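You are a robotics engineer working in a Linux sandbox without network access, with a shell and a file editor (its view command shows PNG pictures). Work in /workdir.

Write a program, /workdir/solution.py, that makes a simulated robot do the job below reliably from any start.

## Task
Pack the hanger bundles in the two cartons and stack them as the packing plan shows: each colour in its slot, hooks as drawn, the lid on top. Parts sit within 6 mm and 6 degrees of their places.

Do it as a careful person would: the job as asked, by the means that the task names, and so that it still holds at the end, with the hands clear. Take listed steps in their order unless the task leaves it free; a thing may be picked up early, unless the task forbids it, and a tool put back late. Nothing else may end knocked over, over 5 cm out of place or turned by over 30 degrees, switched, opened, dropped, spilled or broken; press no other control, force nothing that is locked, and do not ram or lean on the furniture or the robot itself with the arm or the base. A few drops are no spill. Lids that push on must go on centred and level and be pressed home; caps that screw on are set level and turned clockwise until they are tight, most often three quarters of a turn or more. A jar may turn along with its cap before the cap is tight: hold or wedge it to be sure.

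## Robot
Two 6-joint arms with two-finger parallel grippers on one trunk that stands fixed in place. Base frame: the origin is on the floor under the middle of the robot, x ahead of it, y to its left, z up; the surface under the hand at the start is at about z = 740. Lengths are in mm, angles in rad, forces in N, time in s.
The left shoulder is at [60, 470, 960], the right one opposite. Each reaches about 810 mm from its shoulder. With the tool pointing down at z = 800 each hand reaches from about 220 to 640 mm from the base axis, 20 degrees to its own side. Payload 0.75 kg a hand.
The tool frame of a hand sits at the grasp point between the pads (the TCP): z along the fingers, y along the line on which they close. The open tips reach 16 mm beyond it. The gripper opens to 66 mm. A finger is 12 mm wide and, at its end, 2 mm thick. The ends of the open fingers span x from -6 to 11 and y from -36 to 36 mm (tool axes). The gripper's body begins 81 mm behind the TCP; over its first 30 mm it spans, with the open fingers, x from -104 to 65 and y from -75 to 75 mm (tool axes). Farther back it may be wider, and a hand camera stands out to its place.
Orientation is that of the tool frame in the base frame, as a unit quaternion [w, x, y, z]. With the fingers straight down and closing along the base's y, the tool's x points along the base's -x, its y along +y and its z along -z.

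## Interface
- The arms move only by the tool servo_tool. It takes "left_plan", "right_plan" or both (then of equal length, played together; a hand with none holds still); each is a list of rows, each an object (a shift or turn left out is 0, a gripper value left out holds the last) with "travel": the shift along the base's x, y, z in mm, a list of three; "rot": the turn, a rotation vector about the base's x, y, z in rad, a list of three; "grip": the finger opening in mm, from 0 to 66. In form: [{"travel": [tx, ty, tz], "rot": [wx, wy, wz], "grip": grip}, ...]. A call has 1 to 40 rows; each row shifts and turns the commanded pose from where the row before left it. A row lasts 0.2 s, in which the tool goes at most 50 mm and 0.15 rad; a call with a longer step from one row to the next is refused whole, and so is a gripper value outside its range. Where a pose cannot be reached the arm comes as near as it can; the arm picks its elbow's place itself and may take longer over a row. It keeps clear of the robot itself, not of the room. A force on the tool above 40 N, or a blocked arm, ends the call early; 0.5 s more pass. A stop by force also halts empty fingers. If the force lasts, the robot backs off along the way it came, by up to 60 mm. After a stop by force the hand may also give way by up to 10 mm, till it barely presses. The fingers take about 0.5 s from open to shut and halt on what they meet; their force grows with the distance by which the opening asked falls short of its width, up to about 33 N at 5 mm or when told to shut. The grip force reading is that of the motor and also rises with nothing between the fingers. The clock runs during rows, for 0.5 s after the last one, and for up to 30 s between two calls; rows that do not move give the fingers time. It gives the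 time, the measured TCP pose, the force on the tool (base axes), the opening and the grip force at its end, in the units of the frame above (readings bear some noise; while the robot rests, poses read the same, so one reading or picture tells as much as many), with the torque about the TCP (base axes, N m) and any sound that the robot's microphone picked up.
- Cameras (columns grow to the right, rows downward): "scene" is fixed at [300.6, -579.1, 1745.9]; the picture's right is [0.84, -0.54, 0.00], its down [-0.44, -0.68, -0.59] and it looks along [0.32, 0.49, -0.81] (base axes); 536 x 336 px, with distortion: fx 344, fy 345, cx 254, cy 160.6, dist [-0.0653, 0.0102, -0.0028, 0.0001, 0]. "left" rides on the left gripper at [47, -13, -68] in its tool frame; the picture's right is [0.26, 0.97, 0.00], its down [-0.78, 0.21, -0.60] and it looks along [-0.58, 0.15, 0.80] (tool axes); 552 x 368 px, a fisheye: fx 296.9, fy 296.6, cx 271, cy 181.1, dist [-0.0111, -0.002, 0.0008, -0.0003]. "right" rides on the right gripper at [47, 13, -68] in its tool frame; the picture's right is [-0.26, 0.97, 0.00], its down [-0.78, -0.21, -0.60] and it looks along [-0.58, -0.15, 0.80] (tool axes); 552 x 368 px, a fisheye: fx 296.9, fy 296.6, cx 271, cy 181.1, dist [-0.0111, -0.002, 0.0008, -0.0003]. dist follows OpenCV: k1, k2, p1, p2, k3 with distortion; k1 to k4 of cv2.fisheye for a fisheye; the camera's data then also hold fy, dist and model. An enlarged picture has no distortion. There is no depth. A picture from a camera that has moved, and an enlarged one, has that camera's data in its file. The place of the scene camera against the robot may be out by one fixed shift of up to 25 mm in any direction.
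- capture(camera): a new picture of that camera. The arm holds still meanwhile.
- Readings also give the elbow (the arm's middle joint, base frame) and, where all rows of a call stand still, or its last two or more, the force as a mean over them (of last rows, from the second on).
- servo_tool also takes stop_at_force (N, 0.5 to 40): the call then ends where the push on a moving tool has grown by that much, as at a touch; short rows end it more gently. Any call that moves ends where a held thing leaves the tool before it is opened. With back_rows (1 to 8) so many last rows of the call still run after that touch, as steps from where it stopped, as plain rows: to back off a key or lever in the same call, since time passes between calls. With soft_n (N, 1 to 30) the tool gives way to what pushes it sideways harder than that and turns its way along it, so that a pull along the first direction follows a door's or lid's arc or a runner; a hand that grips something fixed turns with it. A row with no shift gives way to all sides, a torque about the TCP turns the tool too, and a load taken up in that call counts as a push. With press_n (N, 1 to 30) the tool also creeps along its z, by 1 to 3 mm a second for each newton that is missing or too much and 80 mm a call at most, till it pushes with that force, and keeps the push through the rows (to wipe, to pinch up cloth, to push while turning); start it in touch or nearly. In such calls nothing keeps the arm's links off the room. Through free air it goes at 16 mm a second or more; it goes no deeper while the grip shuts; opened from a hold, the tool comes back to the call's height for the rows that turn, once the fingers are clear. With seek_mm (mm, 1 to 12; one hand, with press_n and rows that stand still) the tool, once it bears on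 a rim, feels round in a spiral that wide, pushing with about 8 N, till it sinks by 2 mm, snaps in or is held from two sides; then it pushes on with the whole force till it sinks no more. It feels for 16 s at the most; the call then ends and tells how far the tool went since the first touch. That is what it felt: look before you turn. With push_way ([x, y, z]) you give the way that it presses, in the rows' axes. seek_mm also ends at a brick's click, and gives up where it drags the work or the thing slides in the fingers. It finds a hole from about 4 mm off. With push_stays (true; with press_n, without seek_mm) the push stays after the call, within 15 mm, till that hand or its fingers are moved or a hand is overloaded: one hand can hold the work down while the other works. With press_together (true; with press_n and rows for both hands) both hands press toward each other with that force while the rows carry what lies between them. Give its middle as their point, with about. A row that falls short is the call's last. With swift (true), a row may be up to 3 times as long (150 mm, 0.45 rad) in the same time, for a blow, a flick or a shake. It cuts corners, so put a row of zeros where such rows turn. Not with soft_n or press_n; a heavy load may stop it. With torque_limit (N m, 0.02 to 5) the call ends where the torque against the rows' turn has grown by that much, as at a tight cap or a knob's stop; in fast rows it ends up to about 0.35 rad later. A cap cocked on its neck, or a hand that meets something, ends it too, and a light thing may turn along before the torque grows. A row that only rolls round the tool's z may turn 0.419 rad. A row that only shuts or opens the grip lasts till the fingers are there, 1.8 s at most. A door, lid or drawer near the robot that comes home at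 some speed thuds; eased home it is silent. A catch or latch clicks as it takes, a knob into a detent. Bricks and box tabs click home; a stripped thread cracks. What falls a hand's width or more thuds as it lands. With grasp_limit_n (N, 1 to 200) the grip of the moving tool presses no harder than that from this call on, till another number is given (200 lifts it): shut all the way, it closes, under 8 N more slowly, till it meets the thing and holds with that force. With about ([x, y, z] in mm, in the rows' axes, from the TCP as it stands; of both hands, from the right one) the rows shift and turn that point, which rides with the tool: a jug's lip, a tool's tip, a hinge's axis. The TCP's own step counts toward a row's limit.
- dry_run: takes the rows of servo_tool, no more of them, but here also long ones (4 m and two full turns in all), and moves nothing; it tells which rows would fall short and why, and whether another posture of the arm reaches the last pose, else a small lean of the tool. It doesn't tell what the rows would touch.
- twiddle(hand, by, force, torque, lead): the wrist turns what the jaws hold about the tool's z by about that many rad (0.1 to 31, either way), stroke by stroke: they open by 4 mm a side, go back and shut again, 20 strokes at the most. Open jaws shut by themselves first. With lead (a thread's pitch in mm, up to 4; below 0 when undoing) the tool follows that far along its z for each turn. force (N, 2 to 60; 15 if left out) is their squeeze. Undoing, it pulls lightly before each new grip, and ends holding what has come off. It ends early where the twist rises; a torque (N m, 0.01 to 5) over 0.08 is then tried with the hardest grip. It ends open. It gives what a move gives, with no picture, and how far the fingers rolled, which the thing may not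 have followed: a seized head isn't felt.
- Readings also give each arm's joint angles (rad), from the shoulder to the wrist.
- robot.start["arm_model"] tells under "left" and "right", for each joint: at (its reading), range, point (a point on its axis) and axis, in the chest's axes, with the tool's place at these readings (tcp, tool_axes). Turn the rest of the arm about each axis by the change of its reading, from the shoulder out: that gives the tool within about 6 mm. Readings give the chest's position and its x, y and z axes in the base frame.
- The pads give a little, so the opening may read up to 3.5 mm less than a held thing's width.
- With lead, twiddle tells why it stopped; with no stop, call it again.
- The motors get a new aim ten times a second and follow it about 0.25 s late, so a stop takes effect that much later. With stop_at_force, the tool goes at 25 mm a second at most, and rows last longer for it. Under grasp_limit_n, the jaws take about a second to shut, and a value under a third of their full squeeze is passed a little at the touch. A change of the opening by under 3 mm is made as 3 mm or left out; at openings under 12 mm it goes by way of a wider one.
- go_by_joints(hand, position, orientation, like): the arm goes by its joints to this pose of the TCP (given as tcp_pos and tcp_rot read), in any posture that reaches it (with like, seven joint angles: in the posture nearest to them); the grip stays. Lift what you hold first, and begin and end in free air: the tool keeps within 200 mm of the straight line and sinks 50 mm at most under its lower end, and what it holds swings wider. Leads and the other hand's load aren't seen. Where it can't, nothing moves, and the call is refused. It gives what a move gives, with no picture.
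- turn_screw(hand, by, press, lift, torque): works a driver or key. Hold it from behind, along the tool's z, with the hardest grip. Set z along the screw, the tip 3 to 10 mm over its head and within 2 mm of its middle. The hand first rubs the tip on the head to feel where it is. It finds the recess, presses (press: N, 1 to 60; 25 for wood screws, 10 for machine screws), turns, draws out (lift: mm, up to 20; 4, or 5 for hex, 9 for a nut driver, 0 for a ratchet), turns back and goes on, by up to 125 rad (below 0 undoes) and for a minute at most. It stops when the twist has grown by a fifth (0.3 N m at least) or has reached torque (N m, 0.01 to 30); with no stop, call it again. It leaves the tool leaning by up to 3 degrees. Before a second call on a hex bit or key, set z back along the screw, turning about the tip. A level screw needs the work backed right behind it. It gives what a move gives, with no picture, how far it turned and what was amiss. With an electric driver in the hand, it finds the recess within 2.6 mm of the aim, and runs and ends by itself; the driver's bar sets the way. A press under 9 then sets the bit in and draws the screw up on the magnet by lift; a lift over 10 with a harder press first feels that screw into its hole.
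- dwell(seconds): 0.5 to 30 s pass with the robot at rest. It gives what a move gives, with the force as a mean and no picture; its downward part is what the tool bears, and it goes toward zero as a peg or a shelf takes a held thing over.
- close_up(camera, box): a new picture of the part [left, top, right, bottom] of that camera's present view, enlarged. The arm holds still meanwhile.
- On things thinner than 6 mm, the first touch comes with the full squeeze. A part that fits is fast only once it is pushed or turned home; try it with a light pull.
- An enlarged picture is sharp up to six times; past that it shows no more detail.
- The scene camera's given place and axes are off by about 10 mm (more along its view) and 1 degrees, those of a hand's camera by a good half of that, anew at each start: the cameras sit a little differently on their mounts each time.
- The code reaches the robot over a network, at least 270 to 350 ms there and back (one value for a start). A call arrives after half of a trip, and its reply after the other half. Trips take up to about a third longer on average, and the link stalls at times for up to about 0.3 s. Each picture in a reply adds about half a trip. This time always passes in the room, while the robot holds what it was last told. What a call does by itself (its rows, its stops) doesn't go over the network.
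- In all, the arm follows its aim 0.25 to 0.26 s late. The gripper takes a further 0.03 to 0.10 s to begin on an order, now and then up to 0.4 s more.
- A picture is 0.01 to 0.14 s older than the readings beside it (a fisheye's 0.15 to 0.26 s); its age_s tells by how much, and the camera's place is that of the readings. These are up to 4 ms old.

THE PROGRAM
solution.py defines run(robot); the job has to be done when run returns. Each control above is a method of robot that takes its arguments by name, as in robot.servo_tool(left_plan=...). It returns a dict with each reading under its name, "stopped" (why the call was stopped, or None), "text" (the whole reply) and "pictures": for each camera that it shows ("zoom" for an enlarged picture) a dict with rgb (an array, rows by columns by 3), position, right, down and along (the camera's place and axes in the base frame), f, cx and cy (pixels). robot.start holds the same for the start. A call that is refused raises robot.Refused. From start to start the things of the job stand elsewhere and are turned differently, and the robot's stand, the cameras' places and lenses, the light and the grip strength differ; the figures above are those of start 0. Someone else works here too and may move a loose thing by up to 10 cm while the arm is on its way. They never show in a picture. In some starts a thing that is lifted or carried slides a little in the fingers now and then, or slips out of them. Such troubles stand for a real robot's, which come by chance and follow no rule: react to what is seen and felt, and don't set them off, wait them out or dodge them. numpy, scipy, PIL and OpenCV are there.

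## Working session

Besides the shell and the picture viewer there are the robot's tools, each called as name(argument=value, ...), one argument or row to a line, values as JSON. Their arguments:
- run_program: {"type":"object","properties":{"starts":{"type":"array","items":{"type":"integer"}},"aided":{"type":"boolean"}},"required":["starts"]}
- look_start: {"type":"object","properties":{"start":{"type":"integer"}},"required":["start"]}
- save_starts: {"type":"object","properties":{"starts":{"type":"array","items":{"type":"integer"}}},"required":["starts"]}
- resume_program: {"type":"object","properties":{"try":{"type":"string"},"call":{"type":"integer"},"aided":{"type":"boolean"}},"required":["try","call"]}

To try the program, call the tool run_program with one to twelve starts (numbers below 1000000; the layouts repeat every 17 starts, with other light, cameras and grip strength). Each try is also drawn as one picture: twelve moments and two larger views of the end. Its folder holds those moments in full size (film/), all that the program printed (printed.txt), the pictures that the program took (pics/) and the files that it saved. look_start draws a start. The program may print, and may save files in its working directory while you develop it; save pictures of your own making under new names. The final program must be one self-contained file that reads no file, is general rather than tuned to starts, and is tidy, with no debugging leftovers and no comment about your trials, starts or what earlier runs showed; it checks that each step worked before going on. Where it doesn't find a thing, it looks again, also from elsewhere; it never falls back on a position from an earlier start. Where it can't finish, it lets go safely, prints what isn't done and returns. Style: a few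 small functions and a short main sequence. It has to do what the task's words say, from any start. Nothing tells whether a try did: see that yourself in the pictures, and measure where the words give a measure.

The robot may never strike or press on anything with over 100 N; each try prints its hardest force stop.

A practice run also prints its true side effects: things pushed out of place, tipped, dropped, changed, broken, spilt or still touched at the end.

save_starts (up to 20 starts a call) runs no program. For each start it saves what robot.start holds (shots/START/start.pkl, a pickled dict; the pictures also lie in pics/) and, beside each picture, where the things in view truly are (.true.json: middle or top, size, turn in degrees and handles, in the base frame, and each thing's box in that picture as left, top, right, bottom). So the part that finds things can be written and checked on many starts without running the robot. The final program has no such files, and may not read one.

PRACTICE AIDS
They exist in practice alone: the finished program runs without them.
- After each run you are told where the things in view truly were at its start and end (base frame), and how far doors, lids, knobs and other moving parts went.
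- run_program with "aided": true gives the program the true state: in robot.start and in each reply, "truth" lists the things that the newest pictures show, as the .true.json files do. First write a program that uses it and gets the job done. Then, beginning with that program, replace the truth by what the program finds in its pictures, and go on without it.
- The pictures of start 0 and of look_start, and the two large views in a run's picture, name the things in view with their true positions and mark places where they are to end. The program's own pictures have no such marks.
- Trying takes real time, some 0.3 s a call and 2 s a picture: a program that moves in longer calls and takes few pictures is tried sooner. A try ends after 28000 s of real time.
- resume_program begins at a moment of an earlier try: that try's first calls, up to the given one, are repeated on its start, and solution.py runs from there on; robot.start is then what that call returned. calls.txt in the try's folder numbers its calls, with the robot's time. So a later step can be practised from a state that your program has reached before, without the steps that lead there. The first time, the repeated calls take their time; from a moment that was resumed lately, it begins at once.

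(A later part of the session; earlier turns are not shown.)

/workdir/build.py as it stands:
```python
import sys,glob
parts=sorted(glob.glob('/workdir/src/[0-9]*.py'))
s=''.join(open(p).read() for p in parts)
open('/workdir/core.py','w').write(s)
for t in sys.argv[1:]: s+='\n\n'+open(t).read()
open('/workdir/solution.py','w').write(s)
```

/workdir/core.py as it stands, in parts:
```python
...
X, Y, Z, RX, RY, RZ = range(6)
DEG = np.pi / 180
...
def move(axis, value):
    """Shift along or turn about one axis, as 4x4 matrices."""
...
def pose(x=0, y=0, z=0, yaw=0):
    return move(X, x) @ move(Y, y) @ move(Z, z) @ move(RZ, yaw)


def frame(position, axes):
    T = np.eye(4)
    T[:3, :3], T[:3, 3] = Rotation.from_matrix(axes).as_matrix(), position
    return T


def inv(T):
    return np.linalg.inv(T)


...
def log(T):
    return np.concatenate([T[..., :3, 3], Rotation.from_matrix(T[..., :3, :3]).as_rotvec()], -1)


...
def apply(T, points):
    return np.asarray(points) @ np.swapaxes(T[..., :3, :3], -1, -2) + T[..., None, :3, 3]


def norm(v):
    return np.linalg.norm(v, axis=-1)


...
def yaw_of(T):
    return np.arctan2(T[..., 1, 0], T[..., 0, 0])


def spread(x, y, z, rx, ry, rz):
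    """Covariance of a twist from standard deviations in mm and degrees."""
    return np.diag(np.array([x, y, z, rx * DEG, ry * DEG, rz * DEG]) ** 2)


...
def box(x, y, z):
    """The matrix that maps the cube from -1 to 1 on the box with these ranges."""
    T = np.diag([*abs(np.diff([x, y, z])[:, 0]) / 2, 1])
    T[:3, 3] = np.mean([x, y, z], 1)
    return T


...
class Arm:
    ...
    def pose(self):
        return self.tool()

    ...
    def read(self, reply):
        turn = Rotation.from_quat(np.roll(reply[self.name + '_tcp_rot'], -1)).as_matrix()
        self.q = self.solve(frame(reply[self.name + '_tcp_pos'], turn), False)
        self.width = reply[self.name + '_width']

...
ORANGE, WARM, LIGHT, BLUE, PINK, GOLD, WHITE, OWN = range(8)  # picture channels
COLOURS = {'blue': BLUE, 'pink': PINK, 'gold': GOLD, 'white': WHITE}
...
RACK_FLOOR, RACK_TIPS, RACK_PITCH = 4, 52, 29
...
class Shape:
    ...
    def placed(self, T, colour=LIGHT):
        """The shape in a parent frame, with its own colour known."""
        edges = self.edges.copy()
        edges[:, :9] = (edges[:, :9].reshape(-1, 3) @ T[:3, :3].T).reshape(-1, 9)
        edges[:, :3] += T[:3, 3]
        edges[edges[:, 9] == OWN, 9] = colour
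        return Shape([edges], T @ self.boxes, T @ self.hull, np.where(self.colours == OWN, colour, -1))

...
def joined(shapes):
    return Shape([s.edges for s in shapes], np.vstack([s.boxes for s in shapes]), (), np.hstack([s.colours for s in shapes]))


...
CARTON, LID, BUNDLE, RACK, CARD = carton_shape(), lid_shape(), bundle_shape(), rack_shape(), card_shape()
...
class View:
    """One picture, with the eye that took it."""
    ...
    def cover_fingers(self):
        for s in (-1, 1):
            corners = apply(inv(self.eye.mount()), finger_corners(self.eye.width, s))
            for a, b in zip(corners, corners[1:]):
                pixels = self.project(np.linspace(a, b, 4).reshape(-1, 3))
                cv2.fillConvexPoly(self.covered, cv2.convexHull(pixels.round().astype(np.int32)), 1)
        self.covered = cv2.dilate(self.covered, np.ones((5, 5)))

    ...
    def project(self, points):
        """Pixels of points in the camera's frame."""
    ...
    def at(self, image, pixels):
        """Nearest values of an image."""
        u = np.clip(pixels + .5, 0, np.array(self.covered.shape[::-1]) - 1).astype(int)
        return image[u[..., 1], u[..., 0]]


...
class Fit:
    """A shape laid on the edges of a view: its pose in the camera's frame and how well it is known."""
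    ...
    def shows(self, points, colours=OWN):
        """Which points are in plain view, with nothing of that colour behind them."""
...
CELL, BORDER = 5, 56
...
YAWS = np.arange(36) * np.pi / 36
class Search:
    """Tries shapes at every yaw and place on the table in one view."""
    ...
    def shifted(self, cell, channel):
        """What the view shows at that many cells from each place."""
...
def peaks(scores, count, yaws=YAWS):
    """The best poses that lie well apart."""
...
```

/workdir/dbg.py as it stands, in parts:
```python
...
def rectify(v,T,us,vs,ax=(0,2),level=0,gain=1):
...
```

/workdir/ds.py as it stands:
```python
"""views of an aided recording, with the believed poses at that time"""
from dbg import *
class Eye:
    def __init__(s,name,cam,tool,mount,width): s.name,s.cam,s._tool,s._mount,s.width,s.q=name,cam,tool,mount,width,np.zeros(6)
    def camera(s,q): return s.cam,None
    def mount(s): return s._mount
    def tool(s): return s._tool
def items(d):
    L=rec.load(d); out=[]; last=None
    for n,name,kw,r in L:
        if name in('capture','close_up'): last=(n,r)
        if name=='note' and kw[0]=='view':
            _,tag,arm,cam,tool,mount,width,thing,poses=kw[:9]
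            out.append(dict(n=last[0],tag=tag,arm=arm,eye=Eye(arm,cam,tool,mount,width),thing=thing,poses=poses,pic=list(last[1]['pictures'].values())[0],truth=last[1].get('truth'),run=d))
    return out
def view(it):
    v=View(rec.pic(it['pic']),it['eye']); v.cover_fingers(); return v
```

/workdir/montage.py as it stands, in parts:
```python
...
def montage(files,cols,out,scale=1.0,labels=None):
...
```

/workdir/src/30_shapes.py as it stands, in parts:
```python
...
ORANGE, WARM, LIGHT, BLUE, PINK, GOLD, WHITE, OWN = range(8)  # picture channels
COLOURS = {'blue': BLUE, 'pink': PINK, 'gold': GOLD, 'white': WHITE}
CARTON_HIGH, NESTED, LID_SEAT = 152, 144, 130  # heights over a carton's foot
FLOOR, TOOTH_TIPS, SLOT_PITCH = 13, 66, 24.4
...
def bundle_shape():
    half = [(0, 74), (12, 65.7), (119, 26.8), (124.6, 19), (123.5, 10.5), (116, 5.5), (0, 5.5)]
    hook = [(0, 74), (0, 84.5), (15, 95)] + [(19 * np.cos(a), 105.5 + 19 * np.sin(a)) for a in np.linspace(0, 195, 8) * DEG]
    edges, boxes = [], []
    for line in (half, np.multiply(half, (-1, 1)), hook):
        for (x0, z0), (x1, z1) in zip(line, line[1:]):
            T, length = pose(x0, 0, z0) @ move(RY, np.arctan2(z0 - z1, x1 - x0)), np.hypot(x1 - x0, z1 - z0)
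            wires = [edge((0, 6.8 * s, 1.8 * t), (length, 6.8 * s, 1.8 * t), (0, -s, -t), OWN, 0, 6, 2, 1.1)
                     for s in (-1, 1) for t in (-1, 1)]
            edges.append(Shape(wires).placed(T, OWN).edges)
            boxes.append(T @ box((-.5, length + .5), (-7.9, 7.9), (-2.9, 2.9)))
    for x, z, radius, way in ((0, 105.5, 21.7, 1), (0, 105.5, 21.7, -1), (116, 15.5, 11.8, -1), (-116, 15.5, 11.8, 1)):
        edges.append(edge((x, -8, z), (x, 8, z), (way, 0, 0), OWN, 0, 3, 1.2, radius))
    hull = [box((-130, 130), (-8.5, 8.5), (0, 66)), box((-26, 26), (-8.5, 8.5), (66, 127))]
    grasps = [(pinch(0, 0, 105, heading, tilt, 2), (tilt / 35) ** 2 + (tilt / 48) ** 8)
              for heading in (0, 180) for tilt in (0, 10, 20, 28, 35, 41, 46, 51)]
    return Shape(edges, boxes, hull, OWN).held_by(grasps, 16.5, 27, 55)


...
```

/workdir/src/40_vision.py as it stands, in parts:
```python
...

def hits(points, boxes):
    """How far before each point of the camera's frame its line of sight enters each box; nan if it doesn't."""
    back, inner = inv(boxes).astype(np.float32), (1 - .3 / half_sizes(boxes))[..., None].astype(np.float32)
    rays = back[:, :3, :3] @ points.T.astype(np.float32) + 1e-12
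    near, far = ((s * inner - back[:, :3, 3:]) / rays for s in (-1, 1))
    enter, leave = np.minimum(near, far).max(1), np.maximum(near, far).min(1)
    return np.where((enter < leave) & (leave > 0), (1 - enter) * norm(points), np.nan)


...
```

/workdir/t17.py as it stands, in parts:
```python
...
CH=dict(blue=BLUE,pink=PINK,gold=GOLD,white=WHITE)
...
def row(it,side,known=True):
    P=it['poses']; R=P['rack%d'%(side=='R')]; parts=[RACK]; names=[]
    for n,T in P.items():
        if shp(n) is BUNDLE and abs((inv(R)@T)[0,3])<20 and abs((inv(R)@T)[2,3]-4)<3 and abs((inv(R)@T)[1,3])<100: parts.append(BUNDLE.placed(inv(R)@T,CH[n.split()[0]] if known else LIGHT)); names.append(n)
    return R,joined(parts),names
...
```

```bash
cd /workdir; export OMP_NUM_THREADS=1; cat > t26.py <<'EOF'
from t17 import *
import itertools
def err(T,P,sym=np.pi): return norm(T[:2,3]-P[:2,3]), ((yaw_of(T)-yaw_of(P)+sym/2)%sym-sym/2)/DEG
V=[]
for d in (17,18,19,20):
  for it in items(f'runs/012_start{d}'):
    if it['tag']!='area' and (it['thing']!='rack'): continue
    v=View(rec.pic(it['pic']),it['eye']); P=it['poses']
    if it['arm']!='scene': v.cover_fingers(); sides=['LR'[it['arm']=='right']]; cov=spread(4,4,3,1,1,1.5)
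    else:
        sides='LR' if it['tag']=='area' else [min('LR',key=lambda s:norm(v.project(apply(inv(v.pose())@row(it,s)[0],[(0,0,60)]))[0]-[268,166]))]; cov=spread(25,25,25,1,1,1.5)
    ref=[]
    for side in sides:
        R,S,names=row(it,side); f=Fit(v,S,inv(v.pose())@R,cov); T=v.pose()@f.pose; c=apply(T,[(0,0,60)])[0]; C=v.pose()[:3,3]; c=C+(c-C)*(800-C[2])/(c[2]-C[2])
        ref.append((pose(c[0],c[1],740,yaw_of(T)),f.share))
    V.append((d,it['tag'][0]+it['arm'][0],v,ref))
crest=np.array([(s*x,0,z+4) for s in(-1,1) for x,z in [(8,125),(17,118)]+[(x,72-.364*x+1) for x in range(30,125,13)]])
def single(S,c,side,end,hi,lo):
    out=0; prs=[(p,p+(0,s*side,0)) for p in crest for s in(-1,1)]+[(np.array((s*118,0,28)),np.array((s*x,0,15))) for s in(-1,1) for x in (140,150)]*end
    prs=np.round(apply(pose(yaw=YAWS)[:,None],np.array(prs))/CELL).astype(int)
    return np.array([sum(np.nan_to_num(np.clip(S.shifted(a,c)-S.shifted(b,c),lo*hi,hi),copy=False) for a,b in cells) for cells in prs])/hi/prs.shape[1]
slots=np.round(apply(pose(yaw=YAWS),np.outer(np.arange(-3,4),(0,RACK_PITCH,0)))[...,:2]/CELL).astype(int)
PS=[(14,2,.25,-1),(20,2,.25,-1),(29,2,.25,-1),(29,2,.4,-1),(20,2,.4,-1),(20,5,.4,-1)]
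res={p:[] for p in PS}
for d,tag,v,ref in V[::2]:
    S=Search(v); S.picture=cv2.GaussianBlur(v.channels,(0,0),1 if tag!='as' else .5); S.picture[v.covered>0]=np.nan; o=''
    for p in PS:
        best=np.max([single(S,c,*p) for c in COLOURS.values()],0)
        rows=np.array([sum(np.roll(l,-c,(0,1)) for c in cells) for l,cells in zip(best,slots)])/7
        pk=list(peaks(rows,14)); E=[min((err(T,r[0]) for r in ref)) for s,T in pk]
        g=lambda f:max([s for (s,T),e in zip(pk,E) if f(e)],default=0)
        a,b,c=g(lambda e:e[0]<14 and abs(e[1])<8),g(lambda e:14<=e[0]<100 and abs(e[1])<12),g(lambda e:e[0]>=100 or abs(e[1])>=12)
        res[p].append((a,b,c)); o+=f' | {a:.2f} {b:.2f} {c:.2f}'
    print(d,tag,o,flush=True)
for p in PS: r=np.array(res[p]); print(p,r.mean(0),(r[:,0]>r[:,1:].max(1)).mean())
EOF
time python3 t26.py
```

```text
17 as  | 0.50 0.47 0.41 | 0.67 0.59 0.00 | 0.79 0.70 0.58 | 0.70 0.62 0.50 | 0.00 0.56 0.39 | 0.55 0.48 0.37
17 zs  | 0.41 0.36 0.27 | 0.44 0.38 0.31 | 0.44 0.39 0.31 | 0.40 0.32 0.28 | 0.39 0.32 0.28 | 0.46 0.38 0.30
17 sl  | 0.00 0.43 0.30 | 0.48 0.46 0.39 | 0.48 0.45 0.46 | 0.43 0.40 0.37 | 0.42 0.39 0.30 | 0.38 0.36 0.27
17 sr  | 0.61 0.54 0.35 | 0.65 0.58 0.39 | 0.63 0.58 0.44 | 0.58 0.53 0.40 | 0.60 0.53 0.39 | 0.57 0.51 0.37
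17 sr  | 0.63 0.59 0.31 | 0.68 0.65 0.33 | 0.66 0.64 0.37 | 0.62 0.59 0.33 | 0.63 0.59 0.29 | 0.62 0.58 0.31
18 zs  | 0.62 0.52 0.37 | 0.68 0.58 0.40 | 0.67 0.60 0.45 | 0.59 0.52 0.35 | 0.60 0.50 0.35 | 0.64 0.55 0.33
18 sl  | 0.46 0.37 0.30 | 0.52 0.45 0.32 | 0.48 0.43 0.36 | 0.41 0.37 0.30 | 0.44 0.39 0.28 | 0.43 0.37 0.29
18 sl  | 0.53 0.48 0.32 | 0.59 0.52 0.32 | 0.59 0.55 0.35 | 0.55 0.49 0.36 | 0.54 0.47 0.33 | 0.50 0.43 0.31
18 sr  | 0.44 0.39 0.27 | 0.47 0.42 0.39 | 0.43 0.46 0.42 | 0.40 0.41 0.36 | 0.43 0.37 0.31 | 0.38 0.35 0.31
19 as  | 0.63 0.58 0.39 | 0.72 0.65 0.00 | 0.73 0.67 0.00 | 0.67 0.61 0.40 | 0.64 0.57 0.00 | 0.61 0.57 0.00
19 zs  | 0.63 0.57 0.36 | 0.72 0.66 0.40 | 0.73 0.68 0.47 | 0.70 0.63 0.42 | 0.67 0.60 0.36 | 0.63 0.57 0.35
19 sl  | 0.43 0.40 0.30 | 0.46 0.45 0.38 | 0.47 0.46 0.49 | 0.42 0.40 0.40 | 0.43 0.41 0.32 | 0.37 0.37 0.32
19 sr  | 0.67 0.57 0.31 | 0.72 0.61 0.38 | 0.70 0.64 0.42 | 0.66 0.58 0.35 | 0.67 0.56 0.35 | 0.65 0.55 0.31
19 sr  | 0.58 0.60 0.36 | 0.63 0.66 0.37 | 0.58 0.64 0.41 | 0.54 0.60 0.38 | 0.57 0.60 0.33 | 0.55 0.57 0.34
20 zs  | 0.51 0.47 0.33 | 0.59 0.54 0.00 | 0.71 0.64 0.46 | 0.63 0.56 0.39 | 0.51 0.46 0.35 | 0.54 0.48 0.31
20 sl  | 0.66 0.59 0.35 | 0.64 0.57 0.31 | 0.62 0.55 0.32 | 0.58 0.50 0.27 | 0.58 0.51 0.26 | 0.58 0.51 0.28
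20 sl  | 0.55 0.49 0.26 | 0.59 0.52 0.28 | 0.59 0.49 0.29 | 0.54 0.47 0.28 | 0.54 0.46 0.25 | 0.52 0.45 0.27
20 sr  | 0.50 0.47 0.28 | 0.54 0.47 0.31 | 0.53 0.43 0.36 | 0.49 0.39 0.30 | 0.49 0.41 0.28 | 0.49 0.39 0.29
(14, 2, 0.25, -1) [0.52 0.49 0.32] 0.8888888888888888
(20, 2, 0.25, -1) [0.6  0.54 0.29] 0.9444444444444444
(29, 2, 0.25, -1) [0.6  0.56 0.39] 0.8333333333333334
(29, 2, 0.4, -1) [0.55 0.5  0.36] 0.8888888888888888
(20, 2, 0.4, -1) [0.51 0.48 0.3 ] 0.8888888888888888
(20, 5, 0.4, -1) [0.53 0.47 0.3 ] 0.9444444444444444
real	1m27.010s
user	1m25.840s
sys	0m0.793s
```

```bash
cd /workdir; export OMP_NUM_THREADS=1; cat > t27.py <<'EOF'
from t17 import *
import collections,glob
crest=np.array([(s*x,0,z) for s in(-1,1) for x,z in [(8,126),(17,119)]+[(x,73-.364*x+1) for x in range(30,125,13)]])
for d in sorted(glob.glob('runs/012*')+glob.glob('runs/014*')):
  out=collections.defaultdict(list)
  for it in items(d):
    if it['tag'] not in('survey',) and not(it['tag']=='zoom' and it['thing']=='rack'): continue
    v=View(rec.pic(it['pic']),it['eye'])
    if it['arm']!='scene': v.cover_fingers(); sides='LR'; cov=spread(3,3,3,.5,.5,.5)
    else: sides=[min('LR',key=lambda s:norm(v.project(apply(inv(v.pose())@row(it,s)[0],[(0,0,60)]))[0]-[268,166]))]; cov=spread(25,25,25,1,1,1.5)
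    for side in sides:
        R,S,names=row(it,side)
        if it['arm']!='scene' and norm((inv(v.pose())@R)[:3,3])>450: continue
        f=Fit(v,S,inv(v.pose())@R,cov)
        if f.share<.4 or f.count<100: continue
        for n in names:
            P=apply(inv(R)@it['poses'][n],crest); P=P[f.shows(P,-5)]
            if len(P)>5: out[it['arm'][0],n.split()[0]].append(np.median(v.at(v.channels,v.project(apply(f.pose,P)))[:,[BLUE,PINK,GOLD]],0))
  for a in 'slr':
    if (a,'blue') in out: print(d[-2:],a,' | '.join(str(np.median(out[a,c],0)) for c in CH if out[a,c]))
EOF
time python3 t27.py
```

```text
17 s [ 0.41  0.06 -0.19] | [-0.22  0.3  -0.05] | [-0.34 -0.17  0.3 ] | [-0.05 -0.06  0.06]
17 l [ 0.41  0.02 -0.18] | [-0.29  0.33 -0.03] | [-0.45 -0.15  0.37] | [-0.12 -0.05  0.09]
17 r [ 0.47  0.01 -0.19] | [-0.24  0.31 -0.04] | [-0.44 -0.18  0.38] | [-0.07 -0.07  0.07]
18 s [ 0.33  0.04 -0.16] | [-0.24  0.29 -0.03] | [-0.39 -0.15  0.32] | [-0.09 -0.05  0.07]
18 l [ 0.44  0.05 -0.2 ] | [-0.2   0.32 -0.07] | [-0.38 -0.17  0.33] | [-0.03 -0.05  0.04]
18 r [ 0.45  0.06 -0.21] | [-0.2   0.31 -0.06] | [-0.39 -0.17  0.33] | [-0.04 -0.04  0.04]
19 s [ 0.44  0.09 -0.22] | [-0.21  0.35 -0.08] | [-0.35 -0.17  0.31] | [-0.03 -0.04  0.04]
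19 l [ 0.48  0.09 -0.22] | [-0.22  0.35 -0.08] | [-0.41 -0.16  0.34] | [-0.05 -0.03  0.04]
19 r [ 0.48  0.07 -0.22] | [-0.2   0.31 -0.06] | [-0.38 -0.17  0.34] | [-0.03 -0.04  0.04]
20 s [ 0.31  0.04 -0.15] | [-0.29  0.34 -0.03] | [-0.42 -0.13  0.34] | [-0.13 -0.04  0.09]
20 l [ 0.44  0.05 -0.2 ] | [-0.25  0.34 -0.05] | [-0.43 -0.17  0.36] | [-0.08 -0.05  0.07]
20 r [ 0.44  0.05 -0.2 ] | [-0.23  0.31 -0.05] | [-0.41 -0.18  0.35] | [-0.06 -0.06  0.06]
21 l [ 0.52  0.07 -0.23] | [-0.2   0.32 -0.07] | [-0.37 -0.2   0.34] | [-0.02 -0.07  0.04]
21 r [ 0.45  0.03 -0.19] | [-0.25  0.32 -0.04] | [-0.42 -0.19  0.37] | [-0.08 -0.07  0.08]
22 l [ 0.43  0.09 -0.21] | [-0.27  0.36 -0.06] | [-0.42 -0.13  0.34] | [-0.09 -0.02  0.06]
22 r [ 0.46  0.07 -0.21] | [-0.24  0.34 -0.06] | [-0.41 -0.17  0.35] | [-0.06 -0.05  0.06]
23 l [ 0.48  0.13 -0.23] | [-0.21  0.37 -0.09] | [-0.39 -0.14  0.32] | [-0.04 -0.02  0.03]
23 r [ 0.44  0.08 -0.21] | [-0.21  0.33 -0.07] | [-0.38 -0.15  0.3 ] | [-0.05 -0.03  0.04]
25 l [ 0.44  0.05 -0.19] | [-0.26  0.34 -0.05] | [-0.44 -0.16  0.36] | [-0.09 -0.04  0.07]
25 r [ 0.46  0.04 -0.2 ] | [-0.27  0.35 -0.05] | [-0.46 -0.17  0.39] | [-0.08 -0.05  0.07]
26 l [ 0.46  0.1  -0.22] | [-0.21  0.34 -0.08] | [-0.38 -0.16  0.32] | [-0.04 -0.03  0.04]
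26 r [ 0.43  0.06 -0.2 ] | [-0.25  0.34 -0.05] | [-0.41 -0.15  0.34] | [-0.08 -0.04  0.06]
27 l [ 0.43  0.06 -0.2 ] | [-0.24  0.34 -0.05] | [-0.41 -0.16  0.34] | [-0.07 -0.04  0.06]
27 r [ 0.43  0.05 -0.2 ] | [-0.24  0.29 -0.03] | [-0.42 -0.16  0.36] | [-0.09 -0.05  0.07]
28 l [ 0.45  0.06 -0.21] | [-0.24  0.33 -0.05] | [-0.41 -0.16  0.34] | [-0.07 -0.04  0.06]
28 r [ 0.43  0.06 -0.19] | [-0.24  0.33 -0.05] | [-0.43 -0.17  0.37] | [-0.07 -0.05  0.06]
29 l [ 0.48  0.08 -0.22] | [-0.21  0.34 -0.08] | [-0.37 -0.18  0.33] | [-0.04 -0.05  0.04]
29 r [ 0.43  0.07 -0.2 ] | [-0.24  0.34 -0.06] | [-0.4  -0.18  0.35] | [-0.06 -0.05  0.06]
real	0m14.310s
user	0m12.954s
sys	0m1.165s
```

```bash
cd /workdir; export OMP_NUM_THREADS=1; cat > t28.py <<'EOF'
from t17 import *
import glob
ims=[]
for d in sorted(glob.glob('runs/012*')):
  for it in items(d):
    if it['tag'] not in('survey','zoom'): continue
    v=View(rec.pic(it['pic']),it['eye'])
    if it['arm']!='scene': v.cover_fingers(); cov=spread(3,3,3,.5,.5,.5)
    else: cov=spread(25,25,25,1,1,1.5)
    for n in ('yellow','green'):
        if it['thing']!=n: continue
        f=Fit(v,CARTON,inv(v.pose())@it['poses'][n],cov)
        if f.share<.5 or f.count<50: continue
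        o=''
        for s in(-1,1):
          for z in (45,85,135):
            P=np.array([(x,s*91,z) for x in range(-110,111,20)]); P=P[f.shows(P)]
            if len(P)>3: o+=f' {s},{z}'+str(np.median(v.at(v.channels,v.project(apply(f.pose,P)))[:,[BLUE,PINK,GOLD]],0))
        print(d[-2:],it['arm'],n,f'{f.share:.2f}',o)
        if ' -1,85' in o: ims.append(rectify(v,v.pose()@f.pose,np.arange(-145,145,.6),np.arange(160,-5,-.6),level=-91))
montage(ims[:9],3,'v/m.png',1)
EOF
time python3 t28.py
```

```text
17 scene yellow 0.92  -1,45[-0.43 -0.17  0.36] -1,85[-0.71 -0.33  0.68] -1,135[-0.43 -0.18  0.37]
17 scene green 0.99  1,45[-0.38 -0.15  0.31] 1,85[-0.38 -0.15  0.32] 1,135[-0.4  -0.15  0.33]
17 left yellow 0.95  1,45[-0.4 -0.1  0.3] 1,85[-0.41 -0.1   0.31] 1,135[-0.43 -0.1   0.33]
17 left yellow 0.92  1,45[-0.46 -0.13  0.37] 1,85[-0.47 -0.12  0.37] 1,135[-0.46 -0.12  0.37]
17 right yellow 0.90  -1,45[-0.43 -0.17  0.36] -1,85[-0.69 -0.32  0.66] -1,135[-0.43 -0.17  0.36]
17 right green 0.96  1,45[-0.43 -0.16  0.36] 1,85[-0.43 -0.16  0.36] 1,135[-0.43 -0.16  0.36]
17 right green 0.99 
17 right yellow 0.91  -1,45[-0.44 -0.17  0.37] -1,85[-0.69 -0.32  0.66] -1,135[-0.43 -0.17  0.36]
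18 scene green 0.85  1,45[-0.48 -0.12  0.39] 1,85[-0.47 -0.14  0.38] 1,135[-0.48 -0.13  0.38]
18 left yellow 0.95  1,45[-0.39 -0.13  0.31] 1,85[-0.38 -0.13  0.31] 1,135[-0.39 -0.13  0.31]
18 left yellow 0.95  1,45[-0.38 -0.13  0.31] 1,85[-0.38 -0.13  0.31] 1,135[-0.38 -0.13  0.31]
18 right yellow 0.89  -1,45[-0.39 -0.15  0.32] -1,85[-0.63 -0.31  0.6 ] -1,135[-0.39 -0.15  0.32]
18 right green 0.96  1,45[-0.4  -0.12  0.32] 1,85[-0.4  -0.13  0.32] 1,135[-0.4  -0.13  0.32]
18 right green 0.97 
18 right yellow 0.85  -1,45[-0.4  -0.16  0.34] -1,85[-0.65 -0.32  0.62] -1,135[-0.4  -0.15  0.33]
19 scene yellow 0.96  1,45[-0.38 -0.16  0.32] 1,85[-0.38 -0.17  0.33] 1,135[-0.39 -0.17  0.33]
19 scene green 0.99  1,45[-0.39 -0.18  0.34] 1,85[-0.39 -0.18  0.34] 1,135[-0.4  -0.18  0.34]
19 left yellow 0.96  -1,45[-0.4  -0.13  0.32] -1,85[-0.64 -0.29  0.6 ] -1,135[-0.4  -0.13  0.32]
19 left yellow 0.97  -1,45[-0.4  -0.13  0.32] -1,85[-0.66 -0.3   0.62] -1,135[-0.4  -0.14  0.33]
19 right yellow 0.89  1,45[-0.38 -0.16  0.32] 1,85[-0.38 -0.16  0.32] 1,135[-0.39 -0.16  0.33]
19 right green 0.96  1,45[-0.38 -0.17  0.32] 1,85[-0.38 -0.17  0.32] 1,135[-0.38 -0.17  0.33]
19 right green 0.90  1,45[-0.4  -0.18  0.35] 1,85[-0.4  -0.18  0.35] 1,135[-0.4  -0.18  0.35]
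19 right yellow 0.87  1,45[-0.39 -0.16  0.33] 1,85[-0.4  -0.17  0.34] 1,135[-0.4  -0.17  0.34]
20 scene yellow 0.91  1,45[-0.47 -0.13  0.38] 1,85[-0.47 -0.13  0.38] 1,135[-0.48 -0.13  0.39]
20 scene green 0.81  -1,45[-0.2  -0.05  0.15] -1,85[-0.11 -0.07  0.16] -1,135[-0.17 -0.06  0.13]
20 left yellow 0.97  -1,45[-0.44 -0.14  0.35] -1,85[-0.71 -0.29  0.67] -1,135[-0.45 -0.14  0.37]
20 left yellow 0.98  -1,45[-0.44 -0.13  0.35] -1,85[-0.71 -0.29  0.67] -1,135[-0.45 -0.14  0.36]
20 right yellow 0.86  1,45[-0.41 -0.17  0.35] 1,85[-0.41 -0.16  0.35] 1,135[-0.41 -0.16  0.35]
20 right green 0.96  -1,45[-0.41 -0.14  0.34] -1,85[ 0.06 -0.72  0.32] -1,135[-0.41 -0.14  0.34]
20 right green 0.97 
20 right yellow 0.87  1,45[-0.43 -0.17  0.36] 1,85[-0.42 -0.17  0.36] 1,135[-0.43 -0.17  0.36]
real	0m4.607s
user	0m4.405s
sys	0m0.160s
```

View /workdir/v/m.png

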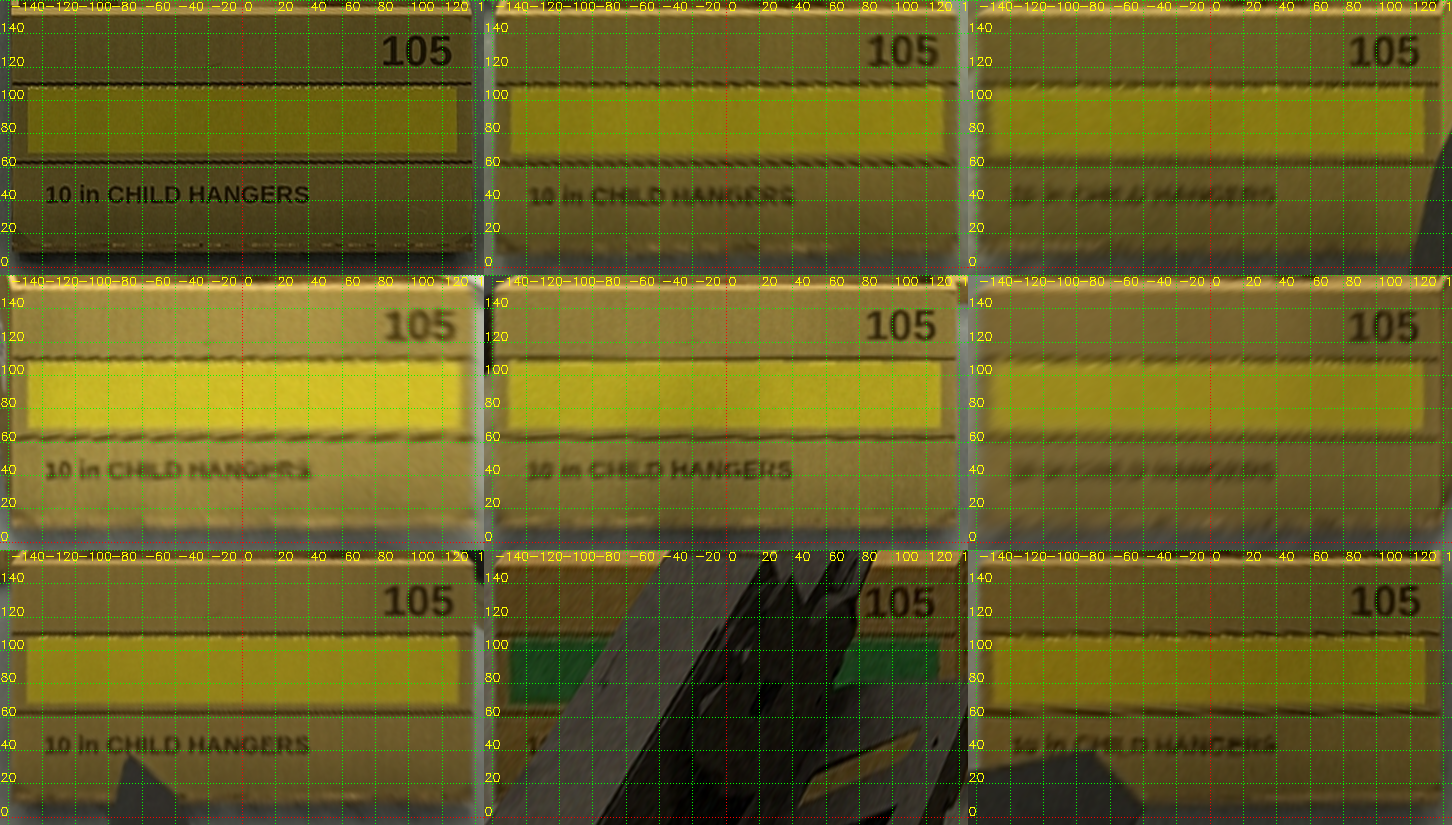

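```bash
cd /workdir; export OMP_NUM_THREADS=1; python3 - <<'EOF'
import re
p='src/30_shapes.py'; s=open(p).read()
s=s.replace("""    hook = [(0, 74), (0, 84.5), (15, 95)] + [(19 * np.cos(a), 105.5 + 19 * np.sin(a)) for a in np.linspace(0, 195, 8) * DEG]
""","""    hook = [(19 * np.cos(a), 105.5 + 19 * np.sin(a)) for a in np.linspace(-15, 195, 8) * DEG]
""").replace("for line in (half, np.multiply(half, (-1, 1)), hook):","for line in (half, np.multiply(half, (-1, 1)), [(0, 74), (0, 84.5)], hook):")
s=s.replace("CARTON_HIGH, NESTED, LID_SEAT","""TINTS = {'blue': (.43, .06, -.2), 'pink': (-.24, .33, -.05), 'gold': (-.41, -.16, .34), 'white': (-.07, -.05, .06),
         'yellow': (-.68, -.31, .65), 'green': (.06, -.72, .32)}  # in the channels BLUE, PINK and GOLD
CARTON_HIGH, NESTED, LID_SEAT""",1)
open(p,'w').write(s)
p='src/40_vision.py'; s=open(p).read()
s=s.replace("""

def hits(""","""
    def tints(self, points):
        \"\"\"The names of the colours at points in the camera's frame.\"\"\"
        values = self.at(self.channels, self.project(points))[:, None, BLUE:WHITE]
        return np.array(list(TINTS))[norm(values - list(TINTS.values())).argmin(1)]


def hits(""",1)
open(p,'w').write(s)
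EOF
python3 build.py; cat > t29.py <<'EOF'
from t17 import *
import collections,glob
arc=np.array([(x,y,z) for x,z in ((7,89),(10,91),(13,93.3),(15.5,96)) for y in (-6,-3,0,3,6)])
for d in sorted(glob.glob('runs/012*')+glob.glob('runs/014*')[:3]):
  out=collections.defaultdict(lambda:np.zeros(4,int)); nv=0
  for it in items(d):
    if it['tag'] not in('survey',) and not(it['tag']=='zoom' and it['thing']=='rack'): continue
    v=View(rec.pic(it['pic']),it['eye'])
    if it['arm']!='scene': v.cover_fingers(); sides='LR'; cov=spread(3,3,3,.5,.5,.5)
    else: sides=[min('LR',key=lambda s:norm(v.project(apply(inv(v.pose())@row(it,s)[0],[(0,0,60)]))[0]-[268,166]))]; cov=spread(25,25,25,1,1,1.5)
    for side in sides:
        R,S,names=row(it,side)
        if it['arm']!='scene' and norm((inv(v.pose())@R)[:3,3])>550: continue
        f=Fit(v,S,inv(v.pose())@R,cov)
        if f.share<.45 or f.count<100: continue
        nv+=1
        for n in names:
          for k,s in enumerate((1,-1)):
            c=n.split()[0]; P=apply(inv(R)@it['poses'][n],arc*[s,1,1]); P=P[f.shows(P,CH[c])]
            if c=='white' and len(P): P=P[(hits(apply(f.pose,P),f.pose@S.boxes[S.colours>0])<0).any(0)]
            t=v.tints(apply(f.pose,P)); out[n][2*k:2*k+2]+=((t==c).sum(),len(t))
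  print(d[-2:],nv,' '.join(f'{n[0]}{n[-2:]} {o[0]}/{o[1]}:{o[2]}/{o[3]}' for n,o in out.items()))
EOF
time python3 t29.py
```

```text
17 14 pL0 23/23:0/0 gL1 8/8:4/24 gL2 20/22:4/16 wL3 8/9:6/13 bL4 12/12:3/16 wL5 4/4:10/12 pL6 31/35:8/29 bR0 14/14:0/11 wR1 2/3:2/3 gR2 18/20:3/29 gR3 30/34:6/15 bR4 18/25:1/34 wR5 10/10:7/11 pR6 6/7:3/18
18 14 pL0 41/42:4/15 gL1 23/23:2/16 gL2 15/19:6/15 wL3 25/32:6/7 bL4 26/32:3/12 wL5 14/14:3/9 pL6 8/11:0/19 bR0 0/0:1/7 wR1 5/6:8/13 gR2 19/19:0/24 gR3 21/24:3/27 bR4 2/7:4/20 wR5 4/4:6/15 pR6 8/8:2/23
19 12 pL0 15/15:7/26 gL1 14/14:2/14 gL2 6/6:4/17 wL3 10/10:7/17 bL4 27/27:8/53 wL5 25/27:4/13 pL6 39/44:5/47 bR0 2/5:0/4 wR1 0/1:1/1 gR2 1/1:1/4 gR3 13/25:1/2 bR4 20/24:2/38 wR5 5/5:7/11 pR6 10/11:0/21
20 11 pL0 2/2:0/5 gL1 2/2:1/1 gL2 1/1:1/1 wL3 12/12:7/11 bL4 37/39:8/35 wL5 12/12:0/7 pL6 21/31:7/41 bR0 1/4:1/15 wR1 3/4:4/4 gR2 12/17:0/0 gR3 12/24:1/7 bR4 15/15:3/53 wR5 0/0:9/23 pR6 16/16:0/6
21 12 pL0 0/0:0/0 gL1 0/0:0/0 gL2 10/10:2/22 wL3 3/3:3/10 bL4 30/32:6/57 wL5 18/22:10/11 pL6 17/24:1/24 bR0 5/5:2/2 wR1 7/7:9/18 gR2 14/18:14/23 gR3 40/55:5/30 bR4 16/28:1/60 wR5 5/5:2/33 pR6 9/10:0/19
22 12 pL0 0/0:0/0 gL1 0/0:0/0 gL2 0/0:0/0 wL3 0/0:0/0 bL4 1/1:0/6 wL5 3/3:1/7 pL6 31/34:0/11 bR0 0/0:0/0 wR1 0/0:0/0 gR2 0/0:0/0 gR3 1/1:0/3 bR4 26/29:1/15 wR5 32/32:4/7 pR6 41/41:6/37
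25 9 pL0 0/0:0/0 gL1 0/0:0/0 gL2 0/0:0/0 wL3 0/0:0/0 bL4 0/0:0/0 wL5 9/9:7/7 pL6 22/22:1/19 bR0 0/0:1/3 wR1 3/3:0/0 gR2 0/0:0/0 gR3 0/0:0/13 bR4 20/23:1/6 wR5 17/17:4/6 pR6 33/34:1/32
real	0m9.980s
user	0m9.229s
sys	0m0.577s
```

```bash
cd /workdir; export OMP_NUM_THREADS=1; cat > t30.py <<'EOF'
from t17 import *
arc=np.array([(s*x,y,z+4) for s in(1,-1) for x,z in ((7,89),(10,91),(13,93.3),(15.5,96)) for y in (-6,-3,0,3,6)])
cols=[BLUE,WHITE,GOLD,GOLD,BLUE,WHITE,PINK]
S=joined([RACK]+[BUNDLE.placed(pose(0,(i-3)*29,4),c) for i,c in enumerate(cols)])
arcs=np.array([pose(s*0,(i-3)*29,4)@move(RZ,(s<0)*np.pi)@pose(0,0,84.5)@move(RY,-35*DEG)@box((0,22),(-8,8),(-3,3)) for i in range(7) for s in(1,-1)])
for i in (1,2,3,4):
  print('slot',i,'rows: elevation 10..70; columns: azimuth from -y axis 0..180')
  for el in range(10,80,10):
    o=''
    for az in range(0,181,10):
        C=np.array([0,(i-3)*29,100])+200*np.array([np.cos(el*DEG)*np.sin(az*DEG),-np.cos(el*DEG)*np.cos(az*DEG),np.sin(el*DEG)])
        T=pose(*-C); P=apply(T,arc+[0,(i-3)*29,0]); b=hits(P,T@S.boxes); ok=~(b>2).any(0)&~((S.colours==cols[i])[:,None]&(b<np.inf)).any(0)&~(hits(P,T@np.delete(arcs,[2*i,2*i+1],0))>2).any(0)
        o+=f'{ok[:20].sum():2d},{ok[20:].sum():<2d} '.replace(' 0,0 ','  .  ')
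    print(el,o)
EOF
python3 t30.py
```

```text
slot 1 rows: elevation 10..70; columns: azimuth from -y axis 0..180
10 12,12  0,20 10,20 16,15 20,1  20,5  20,18 20,19 20,17 20,15 20,17 20,19 20,18 20,5  20,1  16,5  10,5    .    2,2  
20 19,19 10,13  2,12 13,11 14,1   2,3  17,16 20,13 20,9  20,5  20,9  20,13 17,16 15,3  17,1  13,12  2,0   0,2    .   
30 15,15  6,19  0,15  5,1    .    5,6   8,17  6,12  3,2    .    3,2   6,12  8,17  6,6   8,0   7,7   0,12  3,2   1,1  
40  3,3   0,3   1,2   5,0   4,2   0,12  0,19  0,10   .     .     .    0,10  0,19  0,12  4,2   5,0   1,2   0,3   3,3  
50  3,3   3,1   7,2   9,6   3,12  0,18  0,12  0,1    .     .     .    0,1   0,12  0,18  3,12  9,6   7,2   3,1   3,3  
60 13,13 13,14  8,15  2,15  0,14  0,9   0,2    .     .     .     .     .    0,2   0,9   0,14  2,15  8,15 13,14 13,13 
70  3,3   1,3   0,3   0,1   0,1    .     .     .     .     .     .     .     .     .    0,1   0,1   0,3   1,3   3,3  
slot 2 rows: elevation 10..70; columns: azimuth from -y axis 0..180
10 19,19  0,20  9,9  15,5  20,1  20,5  20,18 20,19 20,17 20,15 20,17 20,19 20,18 20,5  20,1  16,5  10,5    .   19,19 
20 14,14  0,19  2,0   0,12 11,1  15,3  17,16 20,13 20,9  20,5  20,9  20,13 17,16 15,3  17,1  13,12  2,0   0,2    .   
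30  1,1   0,2   0,12  0,6    .    1,6   1,11  0,6   0,2    .    3,2   6,12  8,17  6,6   8,0   7,7   0,12  3,2   1,1  
40  1,1    .     .    3,0   2,1   0,3   0,3    .     .     .     .    0,10  0,19  0,12  4,2   5,0   1,2   0,3   3,3  
50   .     .    2,0   9,0   3,1   0,7   0,3    .     .     .     .    0,1   0,12  0,18  3,12  9,6   7,2   3,1   3,3  
60 10,10 12,10  8,11  2,10  0,7    .     .     .     .     .     .     .    0,2   0,9   0,14  2,15  8,15 13,14 13,13 
70   .     .     .     .     .     .     .     .     .     .     .     .     .     .    0,1   0,1   0,3   1,3   3,3  
slot 3 rows: elevation 10..70; columns: azimuth from -y axis 0..180
10 19,19  0,20 10,5  16,5  20,1  20,5  20,18 20,19 20,17 20,15 20,17 20,19 20,18 20,5  20,1  15,5   9,5   0,20 19,19 
20   .    0,2   2,0  13,12 17,1  15,3  17,16 20,13 20,9  20,5  20,9  20,13 17,16 15,3  11,1   0,12  2,0   0,2    .   
30  1,1   3,2   0,12  7,7   8,0   6,6   8,17  6,12  3,2    .    0,2   0,6   1,11  1,6    .    0,6   0,12  0,2   1,1  
40  3,3   0,3   1,2   5,0   4,2   0,12  0,19  0,10   .     .     .     .    0,3   0,3   2,1   3,0    .     .    1,1  
50  3,3   3,1   7,2   9,6   3,12  0,18  0,12  0,1    .     .     .     .    0,3   0,7   3,1   9,0   2,0    .     .   
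60 13,13 13,14  8,15  2,15  0,14  0,9   0,2    .     .     .     .     .     .     .    0,7   2,10  8,11 12,10 10,10 
70  3,3   1,3   0,3   0,1   0,1    .     .     .     .     .     .     .     .     .     .     .     .     .     .   
slot 4 rows: elevation 10..70; columns: azimuth from -y axis 0..180
10 19,19   .   10,5  16,5  20,1  20,5  20,18 20,19 20,17 20,15 20,17 20,19 20,18 20,5  20,1  16,5  10,9   0,20 12,12 
20   .    0,2   2,0  13,12 17,1  15,3  17,16 20,13 20,9  20,5  20,9  20,13 17,16  2,3  14,1  13,9   2,0   0,13 14,14 
30  1,1   3,2   0,12  7,7   8,0   6,6   8,17  6,12  3,2    .    3,2   6,12  8,17  5,6    .    5,1   0,11  3,2   1,1  
40  3,3   0,3   1,2   5,0   4,2   0,12  0,19  0,10   .     .     .    0,10  0,19  0,12  4,2   5,0   1,2   0,3   3,3  
50  3,3   3,1   7,2   9,6   3,12  0,18  0,12  0,1    .     .     .    0,1   0,12  0,18  3,12  9,6   7,2   3,1   3,3  
60 13,13 13,14  8,15  2,15  0,14  0,9   0,2    .     .     .     .     .    0,2   0,9   0,14  2,15  8,15 13,14 13,13 
70  3,3   1,3   0,3   0,1   0,1    .     .     .     .     .     .     .     .     .    0,1   0,1   0,3   1,3   3,3  
```

```bash
cd /workdir; export OMP_NUM_THREADS=1; cat > t31.py <<'EOF'
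from t17 import *
ims=[];lab=[]
for d in ('21','27'):
  I=[it for it in items('runs/014_start'+d) if it['thing'] and it['thing'].startswith('gold')]
  for n in sorted({it['thing'] for it in I})[::3]:
    for tag in ('held','over','after'):
        it=[it for it in I if it['thing']==n and it['tag']==tag][-1]; ims.append(cv2.imread(it['pic']['file'])); lab.append(f'{d} {n} {tag}')
montage(ims,3,'v/m.png',1,lab)
EOF
python3 t31.py
```

```text
(no output)
```

View /workdir/v/m.png

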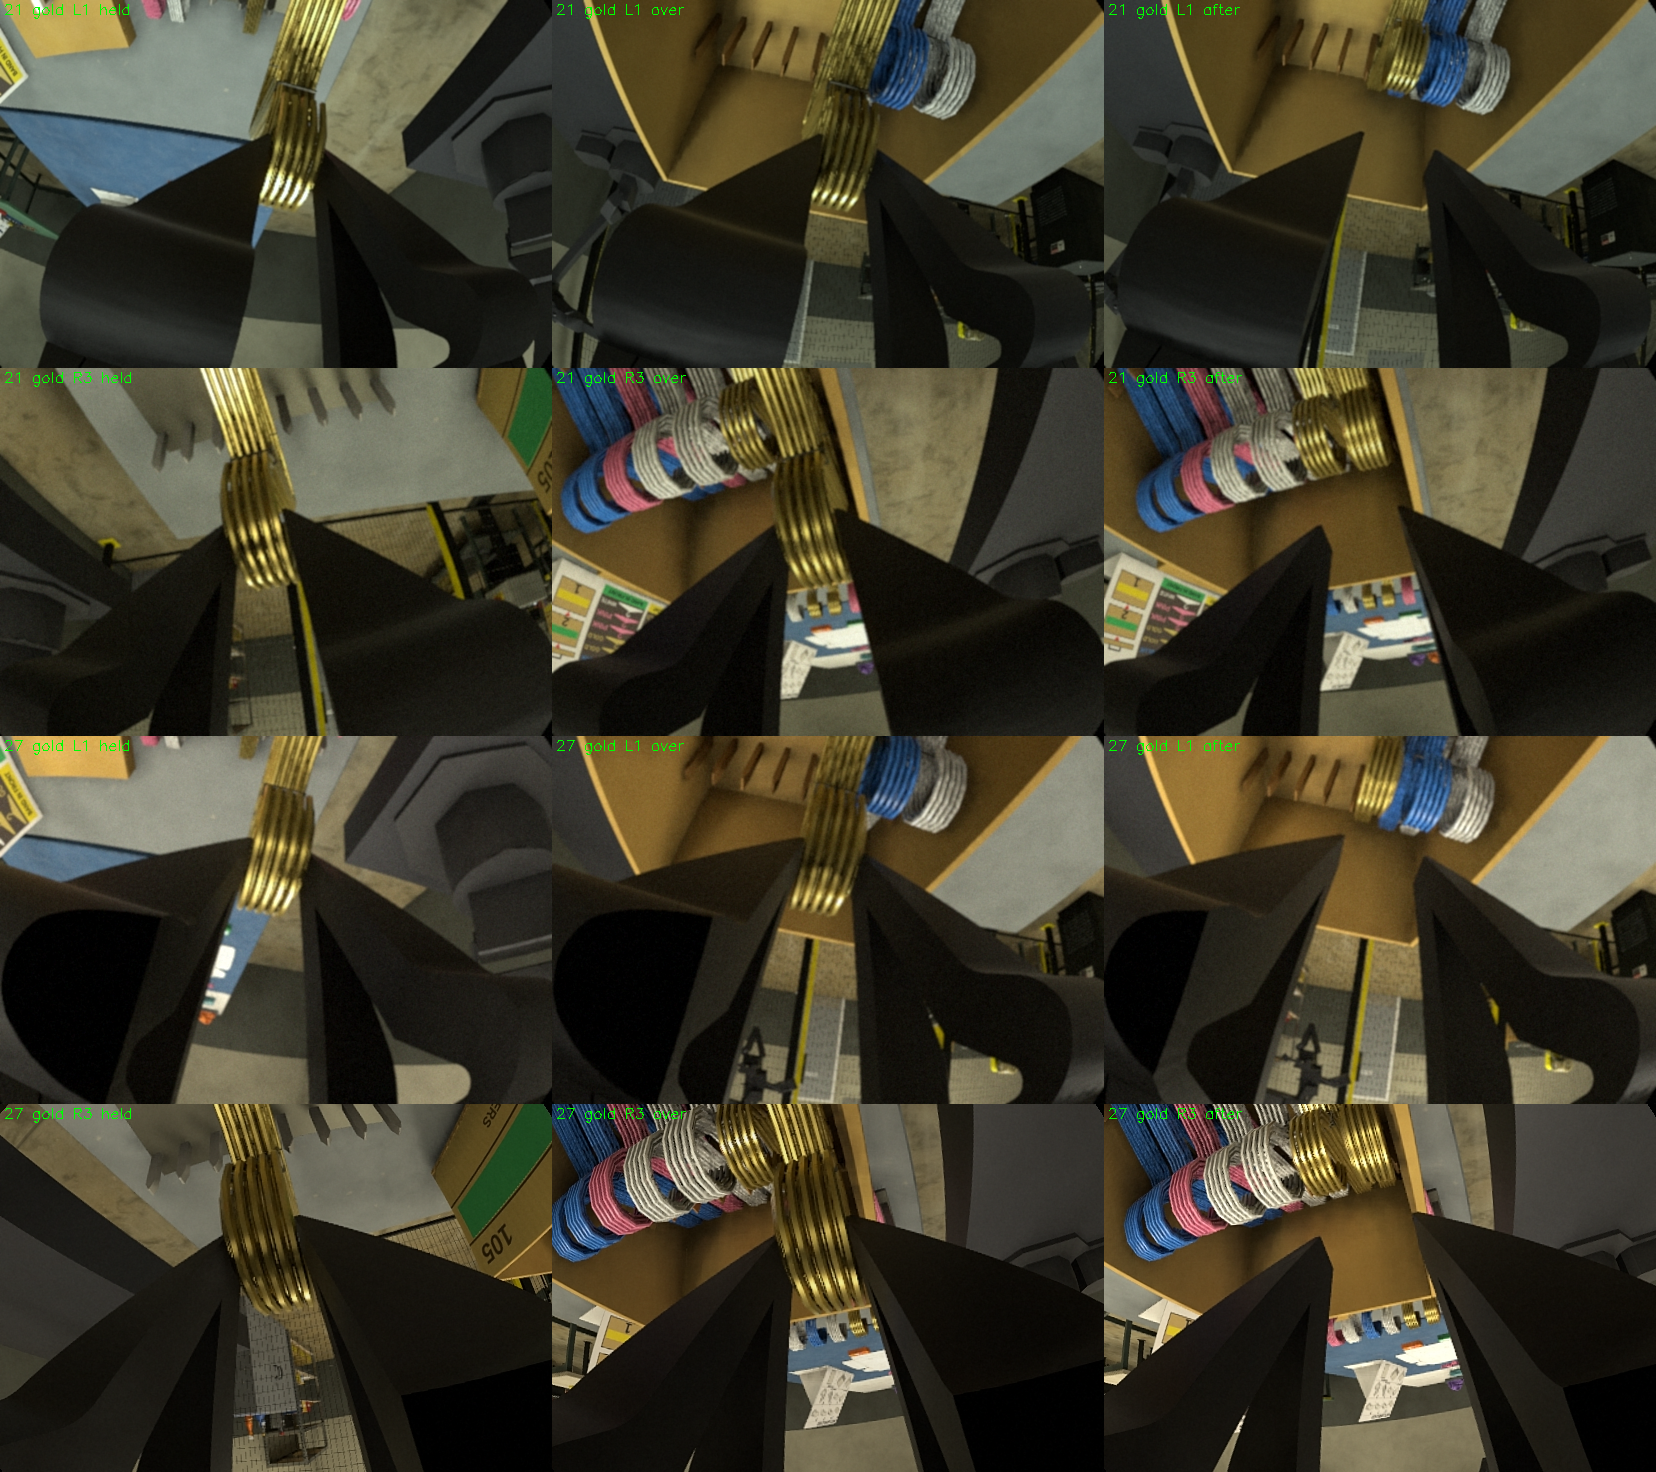

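```bash
cd /workdir; export OMP_NUM_THREADS=1; cat > t32.py <<'EOF'
from t17 import *
ims=[];lab=[]
for d in ('21','27','25'):
  I=[it for it in items('runs/014_start'+d) if it['thing'] and it['thing'].startswith('gold')]
  for n in sorted({it['thing'] for it in I})[::3]:
    for tag in ('after',):
        it=[it for it in I if it['thing']==n and it['tag']==tag][-1]; v=view(it); r,g,b=np.moveaxis(v.rgb,2,0)
        hue=(r-g)/(abs(r-b)+.1); L=np.log(v.rgb.sum(2)+.1); tex=cv2.GaussianBlur(abs(L-cv2.GaussianBlur(L,(0,0),2)),(0,0),2)
        g8=lambda a:cv2.applyColorMap(np.clip(a*255,0,255).astype(np.uint8),cv2.COLORMAP_JET)
        ims+=[i[:184,100:450] for i in (v.picture['rgb'][...,::-1],g8(hue/.5),g8(v.channels[...,GOLD]/.6),g8(tex*8))]
montage(ims,4,'v/m.png',1)
EOF
python3 t32.py
```

```text
(no output)
```

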